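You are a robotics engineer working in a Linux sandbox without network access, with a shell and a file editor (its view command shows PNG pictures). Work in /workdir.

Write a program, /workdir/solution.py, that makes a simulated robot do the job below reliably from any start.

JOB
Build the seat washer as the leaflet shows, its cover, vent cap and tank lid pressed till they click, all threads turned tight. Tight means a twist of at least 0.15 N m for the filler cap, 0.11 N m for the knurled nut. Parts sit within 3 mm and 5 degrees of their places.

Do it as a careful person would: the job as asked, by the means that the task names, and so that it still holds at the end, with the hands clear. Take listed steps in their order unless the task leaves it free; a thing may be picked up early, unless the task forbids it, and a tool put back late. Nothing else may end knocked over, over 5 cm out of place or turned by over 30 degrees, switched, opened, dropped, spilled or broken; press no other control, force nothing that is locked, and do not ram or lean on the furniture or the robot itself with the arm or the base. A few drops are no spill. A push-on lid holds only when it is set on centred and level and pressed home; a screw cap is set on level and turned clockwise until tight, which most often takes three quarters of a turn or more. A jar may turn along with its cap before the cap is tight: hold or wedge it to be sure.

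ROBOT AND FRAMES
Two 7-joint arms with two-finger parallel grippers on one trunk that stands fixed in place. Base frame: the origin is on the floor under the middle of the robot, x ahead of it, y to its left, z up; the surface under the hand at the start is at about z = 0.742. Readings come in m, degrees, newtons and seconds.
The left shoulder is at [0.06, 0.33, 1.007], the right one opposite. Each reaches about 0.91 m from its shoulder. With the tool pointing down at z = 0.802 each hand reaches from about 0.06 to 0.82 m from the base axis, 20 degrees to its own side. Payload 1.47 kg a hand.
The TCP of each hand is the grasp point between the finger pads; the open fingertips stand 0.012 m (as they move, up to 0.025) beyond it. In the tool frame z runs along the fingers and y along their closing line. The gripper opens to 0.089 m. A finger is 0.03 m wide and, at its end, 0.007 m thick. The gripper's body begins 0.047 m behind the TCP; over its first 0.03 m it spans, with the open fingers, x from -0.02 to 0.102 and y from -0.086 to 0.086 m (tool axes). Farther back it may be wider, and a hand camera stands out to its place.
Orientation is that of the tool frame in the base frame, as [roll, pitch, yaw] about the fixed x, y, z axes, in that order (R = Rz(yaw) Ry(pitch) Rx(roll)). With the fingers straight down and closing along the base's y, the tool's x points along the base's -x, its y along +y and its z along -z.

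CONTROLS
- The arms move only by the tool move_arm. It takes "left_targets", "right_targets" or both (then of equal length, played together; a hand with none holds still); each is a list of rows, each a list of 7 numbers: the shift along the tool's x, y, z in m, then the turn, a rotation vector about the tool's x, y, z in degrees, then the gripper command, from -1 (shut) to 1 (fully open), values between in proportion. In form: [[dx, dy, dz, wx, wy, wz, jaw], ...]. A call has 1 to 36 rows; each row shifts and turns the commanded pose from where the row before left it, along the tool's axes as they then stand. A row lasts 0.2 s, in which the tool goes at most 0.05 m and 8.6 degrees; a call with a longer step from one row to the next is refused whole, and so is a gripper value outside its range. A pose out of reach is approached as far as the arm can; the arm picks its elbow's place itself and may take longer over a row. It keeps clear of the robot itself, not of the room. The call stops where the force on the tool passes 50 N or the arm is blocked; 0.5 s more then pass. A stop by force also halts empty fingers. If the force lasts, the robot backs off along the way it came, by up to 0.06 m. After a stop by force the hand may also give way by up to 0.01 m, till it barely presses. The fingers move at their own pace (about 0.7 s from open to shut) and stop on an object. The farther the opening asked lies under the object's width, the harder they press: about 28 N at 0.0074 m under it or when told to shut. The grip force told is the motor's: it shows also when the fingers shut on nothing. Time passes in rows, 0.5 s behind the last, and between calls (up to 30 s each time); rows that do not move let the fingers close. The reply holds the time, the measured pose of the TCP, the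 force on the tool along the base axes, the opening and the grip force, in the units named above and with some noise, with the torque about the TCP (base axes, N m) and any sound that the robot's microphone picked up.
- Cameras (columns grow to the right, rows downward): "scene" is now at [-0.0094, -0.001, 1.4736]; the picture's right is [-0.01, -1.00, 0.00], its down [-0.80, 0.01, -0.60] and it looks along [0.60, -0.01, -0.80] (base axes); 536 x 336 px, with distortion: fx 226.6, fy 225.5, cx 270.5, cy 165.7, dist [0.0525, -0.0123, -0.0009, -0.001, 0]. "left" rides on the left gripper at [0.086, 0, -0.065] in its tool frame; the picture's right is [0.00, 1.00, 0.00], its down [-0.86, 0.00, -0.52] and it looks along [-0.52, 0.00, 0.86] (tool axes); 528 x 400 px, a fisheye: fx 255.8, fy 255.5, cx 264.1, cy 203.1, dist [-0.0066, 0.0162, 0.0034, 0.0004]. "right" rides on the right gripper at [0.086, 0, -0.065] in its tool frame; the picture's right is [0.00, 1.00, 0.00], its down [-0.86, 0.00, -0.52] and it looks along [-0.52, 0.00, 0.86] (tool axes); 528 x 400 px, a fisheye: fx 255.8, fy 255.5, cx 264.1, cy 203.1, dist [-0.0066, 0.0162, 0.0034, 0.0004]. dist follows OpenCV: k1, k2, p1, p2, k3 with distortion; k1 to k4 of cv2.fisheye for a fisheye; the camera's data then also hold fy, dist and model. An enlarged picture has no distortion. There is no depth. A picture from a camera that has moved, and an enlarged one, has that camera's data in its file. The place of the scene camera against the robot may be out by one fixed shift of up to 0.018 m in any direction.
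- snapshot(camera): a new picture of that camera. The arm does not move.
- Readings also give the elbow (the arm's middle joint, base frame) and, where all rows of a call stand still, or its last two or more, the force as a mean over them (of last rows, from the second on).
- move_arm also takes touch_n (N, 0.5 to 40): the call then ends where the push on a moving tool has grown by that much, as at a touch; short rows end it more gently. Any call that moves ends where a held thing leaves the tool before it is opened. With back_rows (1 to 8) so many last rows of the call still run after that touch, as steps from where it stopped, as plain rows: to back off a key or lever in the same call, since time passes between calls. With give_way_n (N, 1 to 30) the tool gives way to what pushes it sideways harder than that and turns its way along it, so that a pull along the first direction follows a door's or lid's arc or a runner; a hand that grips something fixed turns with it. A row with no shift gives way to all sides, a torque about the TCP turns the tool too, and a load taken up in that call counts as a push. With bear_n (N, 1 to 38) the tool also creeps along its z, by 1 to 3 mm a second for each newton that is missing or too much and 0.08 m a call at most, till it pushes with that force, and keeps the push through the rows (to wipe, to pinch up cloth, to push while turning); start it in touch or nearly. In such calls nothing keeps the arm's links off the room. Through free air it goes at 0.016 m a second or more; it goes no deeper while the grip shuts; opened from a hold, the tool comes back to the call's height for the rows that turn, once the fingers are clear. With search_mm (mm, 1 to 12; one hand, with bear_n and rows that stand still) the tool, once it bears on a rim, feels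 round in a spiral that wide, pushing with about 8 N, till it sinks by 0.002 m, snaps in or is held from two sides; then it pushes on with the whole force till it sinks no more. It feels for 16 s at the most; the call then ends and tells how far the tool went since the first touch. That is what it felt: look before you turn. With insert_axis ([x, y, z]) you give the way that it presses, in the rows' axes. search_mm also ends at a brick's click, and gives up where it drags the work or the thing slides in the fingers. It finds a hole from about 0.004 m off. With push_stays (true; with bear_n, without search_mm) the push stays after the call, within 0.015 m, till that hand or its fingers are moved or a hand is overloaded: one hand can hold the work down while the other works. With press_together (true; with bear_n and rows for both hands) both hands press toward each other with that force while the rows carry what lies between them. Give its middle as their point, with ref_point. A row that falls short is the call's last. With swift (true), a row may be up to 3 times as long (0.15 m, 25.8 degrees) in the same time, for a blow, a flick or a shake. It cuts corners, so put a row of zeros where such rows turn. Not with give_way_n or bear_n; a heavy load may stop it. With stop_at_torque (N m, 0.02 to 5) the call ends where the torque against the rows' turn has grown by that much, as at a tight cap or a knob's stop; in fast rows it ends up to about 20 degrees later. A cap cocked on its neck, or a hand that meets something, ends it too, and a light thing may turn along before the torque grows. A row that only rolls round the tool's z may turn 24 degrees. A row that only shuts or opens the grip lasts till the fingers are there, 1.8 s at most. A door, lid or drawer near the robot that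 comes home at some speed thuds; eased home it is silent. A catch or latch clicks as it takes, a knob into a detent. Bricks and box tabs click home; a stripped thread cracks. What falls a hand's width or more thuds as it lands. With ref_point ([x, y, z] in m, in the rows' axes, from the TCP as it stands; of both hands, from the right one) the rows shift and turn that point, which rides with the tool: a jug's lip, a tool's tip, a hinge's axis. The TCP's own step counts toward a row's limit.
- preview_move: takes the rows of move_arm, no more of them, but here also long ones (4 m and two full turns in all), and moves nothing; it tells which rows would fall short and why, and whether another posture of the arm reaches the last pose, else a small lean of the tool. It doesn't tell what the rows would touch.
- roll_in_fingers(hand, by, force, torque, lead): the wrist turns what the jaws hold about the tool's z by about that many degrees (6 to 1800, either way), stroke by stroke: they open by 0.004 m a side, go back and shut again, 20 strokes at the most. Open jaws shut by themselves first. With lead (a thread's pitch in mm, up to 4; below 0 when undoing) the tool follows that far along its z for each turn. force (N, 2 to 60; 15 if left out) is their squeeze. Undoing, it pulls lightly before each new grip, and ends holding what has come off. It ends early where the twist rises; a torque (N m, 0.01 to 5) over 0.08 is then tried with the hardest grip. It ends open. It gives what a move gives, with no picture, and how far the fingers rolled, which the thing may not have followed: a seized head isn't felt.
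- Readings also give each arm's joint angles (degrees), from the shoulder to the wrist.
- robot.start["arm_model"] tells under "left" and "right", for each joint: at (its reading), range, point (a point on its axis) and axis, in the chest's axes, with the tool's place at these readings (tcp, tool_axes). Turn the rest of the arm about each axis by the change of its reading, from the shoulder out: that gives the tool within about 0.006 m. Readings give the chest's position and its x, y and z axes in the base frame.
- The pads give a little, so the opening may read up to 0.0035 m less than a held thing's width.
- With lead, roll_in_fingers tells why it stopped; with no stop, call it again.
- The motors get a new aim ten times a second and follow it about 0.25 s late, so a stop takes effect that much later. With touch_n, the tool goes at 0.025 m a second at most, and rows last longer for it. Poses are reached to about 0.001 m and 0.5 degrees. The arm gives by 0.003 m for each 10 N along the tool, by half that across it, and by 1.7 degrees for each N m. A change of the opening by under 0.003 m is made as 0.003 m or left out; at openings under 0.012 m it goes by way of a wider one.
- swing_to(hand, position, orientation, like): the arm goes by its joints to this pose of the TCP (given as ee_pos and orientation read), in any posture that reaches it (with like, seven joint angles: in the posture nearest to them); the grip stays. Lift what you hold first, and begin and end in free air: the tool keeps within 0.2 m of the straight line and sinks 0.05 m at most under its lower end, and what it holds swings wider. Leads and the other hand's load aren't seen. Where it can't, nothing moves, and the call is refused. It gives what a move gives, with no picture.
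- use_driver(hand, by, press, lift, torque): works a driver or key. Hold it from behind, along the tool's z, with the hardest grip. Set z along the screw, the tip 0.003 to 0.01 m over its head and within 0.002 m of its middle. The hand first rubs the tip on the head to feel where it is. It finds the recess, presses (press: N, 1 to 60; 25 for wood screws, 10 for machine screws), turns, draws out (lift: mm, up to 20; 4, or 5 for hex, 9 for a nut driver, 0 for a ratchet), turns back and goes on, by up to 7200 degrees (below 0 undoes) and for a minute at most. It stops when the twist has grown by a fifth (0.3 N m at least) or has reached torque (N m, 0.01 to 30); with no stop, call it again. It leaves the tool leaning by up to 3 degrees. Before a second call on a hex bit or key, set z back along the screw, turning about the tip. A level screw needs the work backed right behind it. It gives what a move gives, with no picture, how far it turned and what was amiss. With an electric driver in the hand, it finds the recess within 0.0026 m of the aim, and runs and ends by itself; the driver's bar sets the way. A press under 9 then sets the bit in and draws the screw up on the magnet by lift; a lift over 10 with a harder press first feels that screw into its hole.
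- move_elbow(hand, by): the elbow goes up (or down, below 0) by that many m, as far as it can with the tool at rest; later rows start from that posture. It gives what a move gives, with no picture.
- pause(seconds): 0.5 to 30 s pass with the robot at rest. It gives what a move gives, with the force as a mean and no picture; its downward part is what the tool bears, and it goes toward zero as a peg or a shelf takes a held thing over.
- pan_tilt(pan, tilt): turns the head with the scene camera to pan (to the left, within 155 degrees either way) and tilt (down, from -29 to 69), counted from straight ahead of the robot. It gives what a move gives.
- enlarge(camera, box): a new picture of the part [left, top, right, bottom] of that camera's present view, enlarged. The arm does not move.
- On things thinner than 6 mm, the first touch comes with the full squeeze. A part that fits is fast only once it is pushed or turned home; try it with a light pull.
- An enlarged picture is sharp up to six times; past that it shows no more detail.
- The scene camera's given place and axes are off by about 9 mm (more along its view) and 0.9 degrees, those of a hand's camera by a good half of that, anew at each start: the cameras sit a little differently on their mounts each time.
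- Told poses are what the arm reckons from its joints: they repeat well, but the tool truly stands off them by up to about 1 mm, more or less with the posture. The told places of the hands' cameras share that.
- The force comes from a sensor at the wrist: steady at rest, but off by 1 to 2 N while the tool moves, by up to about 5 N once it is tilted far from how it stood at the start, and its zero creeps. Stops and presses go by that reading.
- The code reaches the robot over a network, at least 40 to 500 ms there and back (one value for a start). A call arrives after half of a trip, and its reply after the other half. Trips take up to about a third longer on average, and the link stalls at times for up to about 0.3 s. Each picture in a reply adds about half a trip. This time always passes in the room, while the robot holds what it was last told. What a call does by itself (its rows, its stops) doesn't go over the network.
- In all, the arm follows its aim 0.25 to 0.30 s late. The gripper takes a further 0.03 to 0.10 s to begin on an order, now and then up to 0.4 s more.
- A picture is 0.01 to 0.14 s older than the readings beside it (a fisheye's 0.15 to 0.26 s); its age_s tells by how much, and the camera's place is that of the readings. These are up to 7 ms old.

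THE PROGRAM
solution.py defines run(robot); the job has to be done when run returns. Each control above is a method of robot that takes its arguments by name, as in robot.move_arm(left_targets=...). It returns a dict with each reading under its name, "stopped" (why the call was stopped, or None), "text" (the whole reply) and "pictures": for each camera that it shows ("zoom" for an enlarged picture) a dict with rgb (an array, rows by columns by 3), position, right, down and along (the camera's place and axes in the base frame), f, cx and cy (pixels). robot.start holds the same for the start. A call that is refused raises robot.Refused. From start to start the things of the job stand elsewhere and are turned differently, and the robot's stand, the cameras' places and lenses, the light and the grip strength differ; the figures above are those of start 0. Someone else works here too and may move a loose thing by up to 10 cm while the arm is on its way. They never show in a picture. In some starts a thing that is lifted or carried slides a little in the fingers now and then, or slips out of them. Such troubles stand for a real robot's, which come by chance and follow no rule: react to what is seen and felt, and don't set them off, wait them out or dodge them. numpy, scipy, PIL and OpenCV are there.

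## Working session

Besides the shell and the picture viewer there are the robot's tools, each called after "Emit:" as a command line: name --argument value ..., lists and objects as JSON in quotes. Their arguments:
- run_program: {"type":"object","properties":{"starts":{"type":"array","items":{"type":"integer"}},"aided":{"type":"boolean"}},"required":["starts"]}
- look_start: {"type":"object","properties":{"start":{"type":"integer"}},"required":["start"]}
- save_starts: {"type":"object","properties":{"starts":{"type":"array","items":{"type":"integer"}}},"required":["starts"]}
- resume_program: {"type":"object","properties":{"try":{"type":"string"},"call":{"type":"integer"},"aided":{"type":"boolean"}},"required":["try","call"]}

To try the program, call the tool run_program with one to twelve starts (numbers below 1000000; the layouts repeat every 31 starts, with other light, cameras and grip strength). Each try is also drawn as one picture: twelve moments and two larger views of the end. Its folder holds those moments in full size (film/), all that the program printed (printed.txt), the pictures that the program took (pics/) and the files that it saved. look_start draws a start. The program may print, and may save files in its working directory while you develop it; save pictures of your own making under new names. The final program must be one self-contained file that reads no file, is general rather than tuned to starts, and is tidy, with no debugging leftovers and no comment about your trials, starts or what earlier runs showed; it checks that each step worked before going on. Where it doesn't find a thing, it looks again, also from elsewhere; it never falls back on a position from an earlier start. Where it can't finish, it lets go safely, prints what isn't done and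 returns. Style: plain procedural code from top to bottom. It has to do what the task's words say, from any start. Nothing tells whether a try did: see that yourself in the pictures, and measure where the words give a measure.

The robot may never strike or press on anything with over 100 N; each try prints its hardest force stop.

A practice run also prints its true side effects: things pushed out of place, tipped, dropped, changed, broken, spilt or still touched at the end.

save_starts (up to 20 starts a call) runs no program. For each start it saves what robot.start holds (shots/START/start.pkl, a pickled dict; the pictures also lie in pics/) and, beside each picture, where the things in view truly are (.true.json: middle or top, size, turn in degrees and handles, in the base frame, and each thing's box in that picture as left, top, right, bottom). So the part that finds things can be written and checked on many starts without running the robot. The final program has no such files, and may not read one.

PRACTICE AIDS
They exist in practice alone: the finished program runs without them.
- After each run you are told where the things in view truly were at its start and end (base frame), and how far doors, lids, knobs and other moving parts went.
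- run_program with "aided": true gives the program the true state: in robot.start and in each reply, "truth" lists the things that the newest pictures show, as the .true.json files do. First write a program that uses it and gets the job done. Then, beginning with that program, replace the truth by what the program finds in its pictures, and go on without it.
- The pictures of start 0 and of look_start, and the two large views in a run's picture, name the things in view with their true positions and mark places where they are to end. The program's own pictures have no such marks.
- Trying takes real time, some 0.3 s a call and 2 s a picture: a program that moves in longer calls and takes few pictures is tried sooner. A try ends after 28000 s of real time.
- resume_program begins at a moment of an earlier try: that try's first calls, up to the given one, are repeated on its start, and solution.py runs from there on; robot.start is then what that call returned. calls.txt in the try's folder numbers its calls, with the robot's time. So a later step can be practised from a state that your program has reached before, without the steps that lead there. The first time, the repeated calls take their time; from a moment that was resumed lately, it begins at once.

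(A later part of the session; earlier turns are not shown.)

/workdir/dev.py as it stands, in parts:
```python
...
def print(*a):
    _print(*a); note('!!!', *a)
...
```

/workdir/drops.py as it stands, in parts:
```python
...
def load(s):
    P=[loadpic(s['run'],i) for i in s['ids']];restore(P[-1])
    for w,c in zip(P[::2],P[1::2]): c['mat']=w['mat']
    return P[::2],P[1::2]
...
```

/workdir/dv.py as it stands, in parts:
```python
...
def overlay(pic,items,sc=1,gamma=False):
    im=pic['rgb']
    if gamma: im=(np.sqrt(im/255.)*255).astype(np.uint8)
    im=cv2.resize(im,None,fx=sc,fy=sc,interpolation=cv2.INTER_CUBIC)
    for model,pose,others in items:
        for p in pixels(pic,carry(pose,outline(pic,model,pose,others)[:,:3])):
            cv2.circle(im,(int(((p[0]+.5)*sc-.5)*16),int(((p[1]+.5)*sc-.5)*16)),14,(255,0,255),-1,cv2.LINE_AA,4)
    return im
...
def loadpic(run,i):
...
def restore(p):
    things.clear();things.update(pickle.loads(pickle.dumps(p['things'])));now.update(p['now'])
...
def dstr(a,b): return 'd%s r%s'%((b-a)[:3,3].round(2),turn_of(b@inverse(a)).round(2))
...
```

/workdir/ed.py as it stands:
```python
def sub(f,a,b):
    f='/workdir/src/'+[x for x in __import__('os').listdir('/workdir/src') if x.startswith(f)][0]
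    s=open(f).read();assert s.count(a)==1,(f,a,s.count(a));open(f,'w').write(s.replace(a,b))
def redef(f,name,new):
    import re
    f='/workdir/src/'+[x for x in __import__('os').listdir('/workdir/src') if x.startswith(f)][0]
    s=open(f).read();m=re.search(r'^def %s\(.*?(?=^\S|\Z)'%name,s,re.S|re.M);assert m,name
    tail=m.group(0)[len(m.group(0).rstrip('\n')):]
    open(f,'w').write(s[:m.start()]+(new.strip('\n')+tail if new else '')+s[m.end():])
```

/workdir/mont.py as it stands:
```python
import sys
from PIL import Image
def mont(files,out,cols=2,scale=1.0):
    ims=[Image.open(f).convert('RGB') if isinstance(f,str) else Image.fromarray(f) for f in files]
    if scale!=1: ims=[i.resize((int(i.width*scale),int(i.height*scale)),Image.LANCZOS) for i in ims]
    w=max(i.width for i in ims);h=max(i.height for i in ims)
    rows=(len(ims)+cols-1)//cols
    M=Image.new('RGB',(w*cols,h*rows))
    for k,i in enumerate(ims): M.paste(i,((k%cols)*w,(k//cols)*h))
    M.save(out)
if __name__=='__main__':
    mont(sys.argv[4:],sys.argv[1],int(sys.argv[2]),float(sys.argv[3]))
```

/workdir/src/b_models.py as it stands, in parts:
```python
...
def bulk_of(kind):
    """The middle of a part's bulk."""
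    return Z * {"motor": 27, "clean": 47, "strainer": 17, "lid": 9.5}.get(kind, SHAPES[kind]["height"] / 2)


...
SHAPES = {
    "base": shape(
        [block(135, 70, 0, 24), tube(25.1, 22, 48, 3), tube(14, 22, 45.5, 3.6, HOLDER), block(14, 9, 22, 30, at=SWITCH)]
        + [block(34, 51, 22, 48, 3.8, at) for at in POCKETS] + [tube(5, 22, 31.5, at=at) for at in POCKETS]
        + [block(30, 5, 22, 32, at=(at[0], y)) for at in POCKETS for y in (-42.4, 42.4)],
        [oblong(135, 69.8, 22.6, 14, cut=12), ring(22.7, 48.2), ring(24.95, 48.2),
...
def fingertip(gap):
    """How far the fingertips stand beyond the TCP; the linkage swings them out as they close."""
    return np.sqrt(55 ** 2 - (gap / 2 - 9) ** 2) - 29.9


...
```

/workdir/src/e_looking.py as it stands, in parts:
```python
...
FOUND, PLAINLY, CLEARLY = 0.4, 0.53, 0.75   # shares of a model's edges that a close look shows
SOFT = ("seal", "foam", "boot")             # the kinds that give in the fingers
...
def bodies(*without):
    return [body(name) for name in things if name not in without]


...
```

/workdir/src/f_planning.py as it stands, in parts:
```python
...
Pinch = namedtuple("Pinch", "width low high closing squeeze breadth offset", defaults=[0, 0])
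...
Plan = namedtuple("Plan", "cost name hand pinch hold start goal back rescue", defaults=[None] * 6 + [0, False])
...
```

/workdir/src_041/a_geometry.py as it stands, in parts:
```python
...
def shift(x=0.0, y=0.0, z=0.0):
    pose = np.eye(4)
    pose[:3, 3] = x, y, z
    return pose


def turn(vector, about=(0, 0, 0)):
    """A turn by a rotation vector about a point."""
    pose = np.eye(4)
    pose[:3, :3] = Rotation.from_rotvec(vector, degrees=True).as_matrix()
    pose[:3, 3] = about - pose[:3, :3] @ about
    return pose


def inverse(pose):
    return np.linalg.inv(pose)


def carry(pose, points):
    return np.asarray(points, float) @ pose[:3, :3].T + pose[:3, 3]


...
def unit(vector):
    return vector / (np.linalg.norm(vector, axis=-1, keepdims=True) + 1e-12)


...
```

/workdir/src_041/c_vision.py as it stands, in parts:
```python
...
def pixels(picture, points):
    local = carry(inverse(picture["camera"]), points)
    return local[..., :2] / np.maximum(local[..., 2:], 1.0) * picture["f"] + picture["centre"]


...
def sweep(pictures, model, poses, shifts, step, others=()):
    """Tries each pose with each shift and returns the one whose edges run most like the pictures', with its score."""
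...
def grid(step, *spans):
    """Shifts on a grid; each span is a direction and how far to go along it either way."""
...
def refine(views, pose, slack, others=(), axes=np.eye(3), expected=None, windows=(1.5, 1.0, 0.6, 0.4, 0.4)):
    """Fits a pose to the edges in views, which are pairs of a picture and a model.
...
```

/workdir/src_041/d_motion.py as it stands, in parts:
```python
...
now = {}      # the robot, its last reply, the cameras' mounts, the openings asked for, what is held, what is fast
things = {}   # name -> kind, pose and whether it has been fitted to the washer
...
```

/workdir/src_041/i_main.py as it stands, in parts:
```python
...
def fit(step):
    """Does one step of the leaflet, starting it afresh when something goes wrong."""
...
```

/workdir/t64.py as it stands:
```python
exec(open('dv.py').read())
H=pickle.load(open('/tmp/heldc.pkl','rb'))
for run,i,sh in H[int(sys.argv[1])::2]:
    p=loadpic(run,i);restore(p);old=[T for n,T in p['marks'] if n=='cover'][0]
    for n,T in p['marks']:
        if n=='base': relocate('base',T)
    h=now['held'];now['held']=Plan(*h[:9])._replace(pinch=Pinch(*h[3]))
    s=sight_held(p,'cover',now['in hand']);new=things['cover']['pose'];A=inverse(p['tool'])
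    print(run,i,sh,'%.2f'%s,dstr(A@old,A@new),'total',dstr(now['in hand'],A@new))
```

View /workdir/v.png

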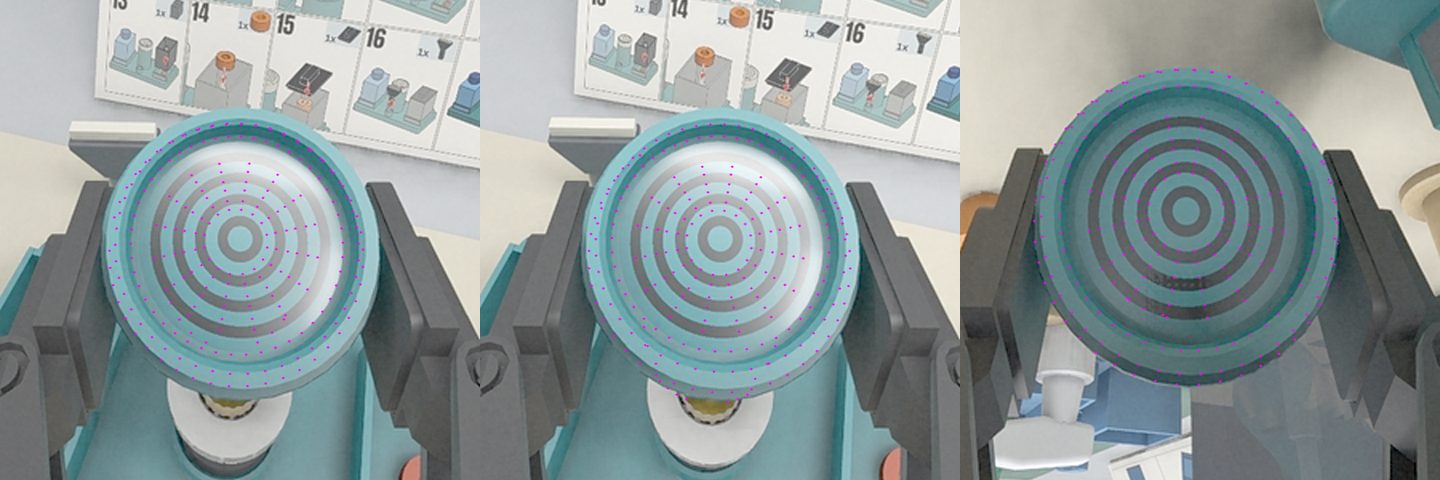

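```bash
cd /workdir; export OMP_NUM_THREADS=1; cat > e18.py <<'EOF'
exec(open('ed.py').read())
redef('e_looking','sight_held','''
def sight_held(picture, name, in_hand):
    """Finds how a part sits in the fingers; it may have slid along them or turned between them."""
    kind, others, hand_pose = things[name]["kind"], bodies(name), picture["tool"]
    squash = np.diag([1, min(picture["gap"] / now["held"].pinch.width, 1) if kind in SOFT else 1, 1, 1])
    model, axes, expected = SHAPES[kind], hand_pose[:3, :3], hand_pose @ squash @ in_hand
    pose, share, _ = refine([(picture, model)], expected, (0.6, 0.3, 0.5, 0.5, 1, 1), others, axes, expected)
    pad, slack = carry(hand_pose, Z * (fingertip(picture["gap"]) - 8)), (3, 0.3, 3, 0.5, 4, 1)
    poses = [turn(axes[:, 1] * pitch, pad) @ expected for pitch in range(-32, 33, 4)]
    _, slid = sweep([picture], model, poses, grid(1, (axes[:, 0], 12), (axes[:, 2], 14)), 1, others)
    slid, slid_share, _ = refine([(picture, model)], slid, slack, others, axes)
    if max(share, slid_share) < PLAINLY:   # rings seen end on leave their depth and their tilt in doubt
        top = carry(slid, Z * model["height"])
        starts = [shift(*unit(top - picture["camera"][:3, 3]) * depth) @ turn(axes[:, 1] * pitch, top) @ slid
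                  for depth in range(-12, 13, 3) for pitch in (-16, -8, 0, 8, 16)]
        slid, slid_share, _ = max((refine([(picture, model)], start, slack, others, axes) for start in starts), key=lambda fit: fit[1])
    against_its_weight = (carry(slid, bulk_of(kind)) - carry(expected, bulk_of(kind)))[2] > 1.5
    if slid_share > share + (0.25 if against_its_weight else 0.08):
        pose, share = slid, slid_share
    things[name]["pose"] = hand_pose @ inverse(squash) @ inverse(hand_pose) @ pose
    things[name]["pose"][:3, :3] = Rotation.from_matrix(things[name]["pose"][:3, :3]).as_matrix()
    return share
''')
EOF
python3 e18.py; python3 - <<'EOF'
import pickle
H=pickle.load(open('/tmp/heldc.pkl','rb'));pickle.dump(H,open('/tmp/heldc_all.pkl','wb'));pickle.dump([h for h in H if h[0] in('041_start17','041_start20')],open('/tmp/heldc.pkl','wb'))
EOF
time (python3 t64.py 0 > /tmp/a0 & python3 t64.py 1 > /tmp/a1; wait); sort /tmp/a0 /tmp/a1 | sed 's/  */ /g' | cut -c1-150
```

```text
041_start17 240 0.7 0.72 d[ -8.9 0.14 -30.34] r[ 0.1 -17. -0.27] total d[ 0.69 -0.94 0.7 ] r[0.09 0.61 0.62]
041_start17 247 0.67 0.43 d[-0.5 0.16 -0.4 ] r[-0.03 -0.38 -0.12] total d[-0.2 -0.03 -0.18] r[-0. -0.12 -0.02]
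041_start17 254 0.68 0.43 d[ 0.16 -0.06 0.16] r[0.01 0.13 0.04] total d[-0.37 -0.21 -0.19] r[ 0.04 -0.25 0.15]
041_start17 266 0.65 0.45 d[0.08 0.12 0.15] r[-0.03 0.08 -0.1 ] total d[ 0.02 -0.9 0.11] r[ 0.17 -0.06 0.62]
041_start17 301 0.59 0.75 d[-0.9 -0.33 0.89] r[0.02 0.12 0.16] total d[-0.94 -0.93 0.72] r[ 0.1 -0. 0.66]
041_start20 242 0.46 0.40 d[-0.2 0.13 0.03] r[-0. -0.04 -0.07] total d[-0.12 0.36 0.32] r[-0.01 0.06 -0.2 ]
041_start20 251 0.44 0.40 d[-0.18 1.05 -0.19] r[-0.05 -0.19 -0.66] total d[0.11 0.38 0.41] r[-0.02 0.2 -0.24]
041_start20 259 0.7 0.77 d[-0.41 0.09 0.72] r[-0.04 0.22 -0.2 ] total d[14.26 0.02 33.38] r[-0. 22.87 0.04]
041_start20 294 0.78 0.85 d[-0.76 -0.01 0.22] r[-0. -0.08 -0.01] total d[-0.87 0.05 -0.01] r[ 0. -0.2 0.05]
real	0m3.350s
user	0m6.141s
sys	0m0.172s
```

```bash
cd /workdir; export OMP_NUM_THREADS=1; cat > t65.py <<'EOF'
exec(open('dv.py').read())
ims=[]
for run,i in (('041_start20',242),('041_start17',247)):
    p=loadpic(run,i);restore(p)
    h=now['held'];now['held']=Plan(*h[:9])._replace(pinch=Pinch(*h[3]))
    kind='cover';hand_pose=p['tool'];others=bodies('cover');views,axes,expected=[(p,SHAPES[kind])],hand_pose[:3,:3],hand_pose@now['in hand']
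    model=SHAPES[kind];pad = carry(hand_pose, Z * (fingertip(p["gap"]) - 8));R=[]
    poses = [turn(axes[:, 1] * pitch, pad) @ expected for pitch in range(-32, 33, 4)]
    _, slid = sweep([p], model, poses, grid(1, (axes[:, 0], 12), (axes[:, 2], 14)), 1, others);print(dstr(now['in hand'],inverse(hand_pose)@slid))
    top=carry(expected,Z*100);t=time.time()
    for pitch in range(-32,41,8):
      for dx in range(-12,13,2):
        for dz in range(-10,11,2):
          f,sh,n=refine(views, shift(*axes@(dx,0,dz))@turn(axes[:,1]*pitch,top)@expected, (3, 0.3, 3, 0.5, 4, 1), others, axes,windows=(1.5,.8,.4));R.append((sh,f,pitch,dx,dz))
    R.sort(key=lambda r:-r[0])
    for r in R[:4]: print(i,'%.2f'%r[0],r[2:],dstr(now['in hand'],inverse(hand_pose)@r[1]),time.time()-t)
    ims.append(overlay(p,[(SHAPES[kind],R[0][1],others)],2,True)[200:800,230:830])
mont(ims,'v.png',3,.9)
EOF
python3 t65.py | sed 's/  */ /g'
```

```text
d[17.06 -0. 49.4 ] r[ 0. 32. 0.]
242 0.81 (24, -6, 0) d[14.33 -0.23 34.04] r[-0. 23.18 0.23] 29.153474807739258
242 0.80 (24, -4, -2) d[14.42 -0.25 34.14] r[-0. 23.26 0.25] 29.153685808181763
242 0.77 (32, -4, -2) d[15.61 0. 35.62] r[ 0.01 24.39 0.08] 29.153862714767456
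242 0.75 (32, -6, 0) d[15.89 0.1 36.01] r[ 0. 24.67 0.01] 29.154080390930176
d[ -4.37 0. -23.72] r[ 0. -12. -0.]
247 0.77 (-16, 10, -8) d[ -8.98 0.25 -31.01] r[ -0.06 -17.28 -0.22] 28.07225275039673
247 0.74 (-24, 10, -8) d[-10.57 -0.17 -34.11] r[ 0.02 -19.36 0.05] 28.072458505630493
247 0.72 (-16, 8, -6) d[ -7.92 -0.31 -28.64] r[ 0.04 -15.77 0.14] 28.072660446166992
247 0.69 (-8, 10, -8) d[ 0.24 0.48 -17.38] r[-0.11 -7.41 -0.37] 28.07281732559204
```

View /workdir/v.png

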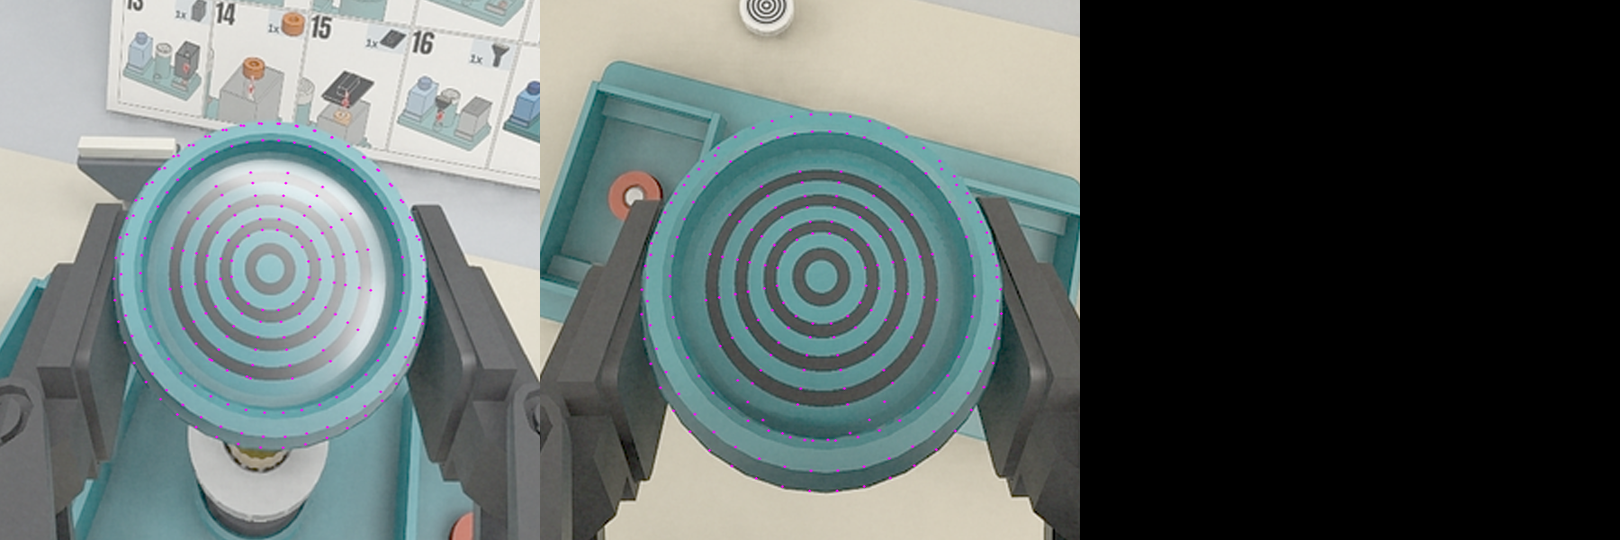

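```bash
cd /workdir; export OMP_NUM_THREADS=1; cat > t65.py <<'EOF'
exec(open('dv.py').read())
for run,i in (('041_start20',242),('041_start17',247)):
    p=loadpic(run,i);restore(p)
    h=now['held'];now['held']=Plan(*h[:9])._replace(pinch=Pinch(*h[3]))
    kind='cover';hand_pose=p['tool'];others=bodies('cover');views,axes,expected=[(p,SHAPES[kind])],hand_pose[:3,:3],hand_pose@now['in hand']
    model=SHAPES[kind];pad = carry(hand_pose, Z * (fingertip(p["gap"]) - 8));R=[];slack=(3, 0.3, 3, 0.5, 4, 1)
    poses = [turn(axes[:, 1] * pitch, pad) @ expected for pitch in range(-32, 33, 4)]
    _, slid = sweep([p], model, poses, grid(1, (axes[:, 0], 12), (axes[:, 2], 14)), 1, others)
    top = carry(slid, Z * model["height"]);print(carry(inverse(hand_pose),top), pixels(p,carry(slid,Z*96.8)))
    for depth in range(-24,13,3):
        o=[]
        for pitch in (-16,-8,0,8,16):
            f,sh,n=refine(views,shift(*unit(top - p["camera"][:3, 3]) * depth) @ turn(axes[:, 1] * pitch, top) @ slid,slack,others,axes);o.append('%.2f'%sh);R.append((sh,f))
        print(depth,o)
    f=max(R,key=lambda r:r[0])[1];print(carry(inverse(hand_pose)@f,Z*104), pixels(p,carry(f,Z*96.8)))
EOF
python3 t65.py | sed 's/  */ /g'
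```

```text
[10.88 0. 2.33] [263.28 254.39]
-24 ['0.39', '0.39', '0.47', '0.46', '0.48']
-21 ['0.40', '0.41', '0.38', '0.39', '0.40']
-18 ['0.43', '0.42', '0.40', '0.46', '0.40']
-15 ['0.41', '0.43', '0.44', '0.46', '0.43']
-12 ['0.32', '0.42', '0.53', '0.50', '0.42']
-9 ['0.35', '0.40', '0.45', '0.55', '0.50']
-6 ['0.38', '0.42', '0.40', '0.48', '0.43']
-3 ['0.37', '0.42', '0.43', '0.49', '0.43']
0 ['0.37', '0.42', '0.40', '0.39', '0.42']
3 ['0.39', '0.38', '0.42', '0.38', '0.47']
6 ['0.37', '0.35', '0.36', '0.46', '0.46']
9 ['0.36', '0.38', '0.39', '0.46', '0.43']
12 ['0.32', '0.39', '0.41', '0.37', '0.43']
[17.84 0.19 -3.53] [264.79 250.12]
[21.17 0.23 -5.14] [271.27 254.26]
-24 ['0.33', '0.37', '0.35', '0.32', '0.34']
-21 ['0.29', '0.32', '0.34', '0.34', '0.38']
-18 ['0.28', '0.32', '0.33', '0.39', '0.30']
-15 ['0.32', '0.37', '0.40', '0.35', '0.36']
-12 ['0.41', '0.31', '0.41', '0.36', '0.35']
-9 ['0.32', '0.37', '0.37', '0.38', '0.32']
-6 ['0.33', '0.34', '0.36', '0.48', '0.37']
-3 ['0.38', '0.40', '0.58', '0.46', '0.36']
0 ['0.36', '0.31', '0.67', '0.65', '0.35']
3 ['0.31', '0.35', '0.65', '0.68', '0.40']
6 ['0.31', '0.44', '0.34', '0.48', '0.40']
9 ['0.34', '0.42', '0.40', '0.47', '0.42']
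12 ['0.47', '0.43', '0.44', '0.48', '0.41']
[20.66 0.09 -5.42] [270.93 254.07]
```

```bash
cd /workdir; export OMP_NUM_THREADS=1; cat > e19.py <<'EOF'
exec(open('ed.py').read())
sub('e_looking','''        top = carry(slid, Z * model["height"])
        starts = [shift(*unit(top - picture["camera"][:3, 3]) * depth) @ turn(axes[:, 1] * pitch, top) @ slid
                  for depth in range(-12, 13, 3) for pitch in (-16, -8, 0, 8, 16)]
''','''        ray = unit(pad - picture["camera"][:3, 3])
        across = grid(0.5, (np.cross(ray, axes[:, 1]), 14))
        starts = [sweep([picture], model, [shift(*ray * depth) @ pitched], across, 0.5, others)[1]
                  for depth in range(-15, 16, 3) for pitched in poses[::2]]
''')
EOF
python3 e19.py; time (python3 t64.py 0 > /tmp/a0 & python3 t64.py 1 > /tmp/a1; wait); sort /tmp/a0 /tmp/a1 | sed 's/  */ /g' | cut -c1-150
```

```text
041_start17 240 0.7 0.72 d[ -8.9 0.14 -30.34] r[ 0.1 -17. -0.27] total d[ 0.69 -0.94 0.7 ] r[0.09 0.61 0.62]
041_start17 247 0.67 0.43 d[-0.5 0.16 -0.4 ] r[-0.03 -0.38 -0.12] total d[-0.2 -0.03 -0.18] r[-0. -0.12 -0.02]
041_start17 254 0.68 0.43 d[ 0.16 -0.06 0.16] r[0.01 0.13 0.04] total d[-0.37 -0.21 -0.19] r[ 0.04 -0.25 0.15]
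041_start17 266 0.65 0.45 d[0.08 0.12 0.15] r[-0.03 0.08 -0.1 ] total d[ 0.02 -0.9 0.11] r[ 0.17 -0.06 0.62]
041_start17 301 0.59 0.75 d[-0.9 -0.33 0.89] r[0.02 0.12 0.16] total d[-0.94 -0.93 0.72] r[ 0.1 -0. 0.66]
041_start20 242 0.46 0.78 d[15.43 -0.25 35.21] r[ 0.03 24.18 0.23] total d[15.51 -0.03 35.49] r[-0.01 24.29 0.1 ]
041_start20 251 0.44 0.80 d[14.79 0.67 34.19] r[-0.12 23.46 -0.33] total d[15.08 -0. 34.78] r[-0. 23.85 0.08]
041_start20 259 0.7 0.77 d[-0.41 0.09 0.72] r[-0.04 0.22 -0.2 ] total d[14.26 0.02 33.38] r[-0. 22.87 0.04]
041_start20 294 0.78 0.85 d[-0.76 -0.01 0.22] r[-0. -0.08 -0.01] total d[-0.87 0.05 -0.01] r[ 0. -0.2 0.05]
real	0m5.617s
user	0m10.796s
sys	0m0.128s
```

```bash
cd /workdir; wc -l src/*; cat build.py
```

```text
  126 src/a_geometry.py
  142 src/b_models.py
   23 src/b_steps.py
  192 src/c_vision.py
  231 src/d_motion.py
  133 src/e_looking.py
  339 src/e_survey.py
  182 src/f_planning.py
  165 src/f_rescue.py
  280 src/g_handling.py
  154 src/h_threads.py
   76 src/i_main.py
 2043 total
"""build.py [exp.py|-] [run_dir tag]   (no arguments: the final program)"""
import glob,sys,base64,pickle
src='\n\n'.join(open(f).read().rstrip('\n')+'\n' for f in sorted(glob.glob('/workdir/src/[a-z]_*.py')))
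if len(sys.argv)>1:
    st=None
    if len(sys.argv)>3:
        raw=open(f'/workdir/runs/{sys.argv[2]}/state_{sys.argv[3]}.pkl','rb').read();d=pickle.loads(raw);d['calls']=int(sys.argv[4]) if len(sys.argv)>4 else d['calls'];raw=pickle.dumps(d);st=base64.b64encode(raw).decode();print('resume at call',pickle.loads(raw)['calls'])
    src+='\nRESUME=%r\n'%st+open('/workdir/dev.py').read()
    if sys.argv[1]!='-': src+=open(sys.argv[1]).read()
else:
    src=''.join(l for l in src.splitlines(True) if 'if DEBUG:' not in l)
compile(src,'solution.py','exec');open('/workdir/solution.py','w').write(src);print(src.count('\n'),'lines')
```

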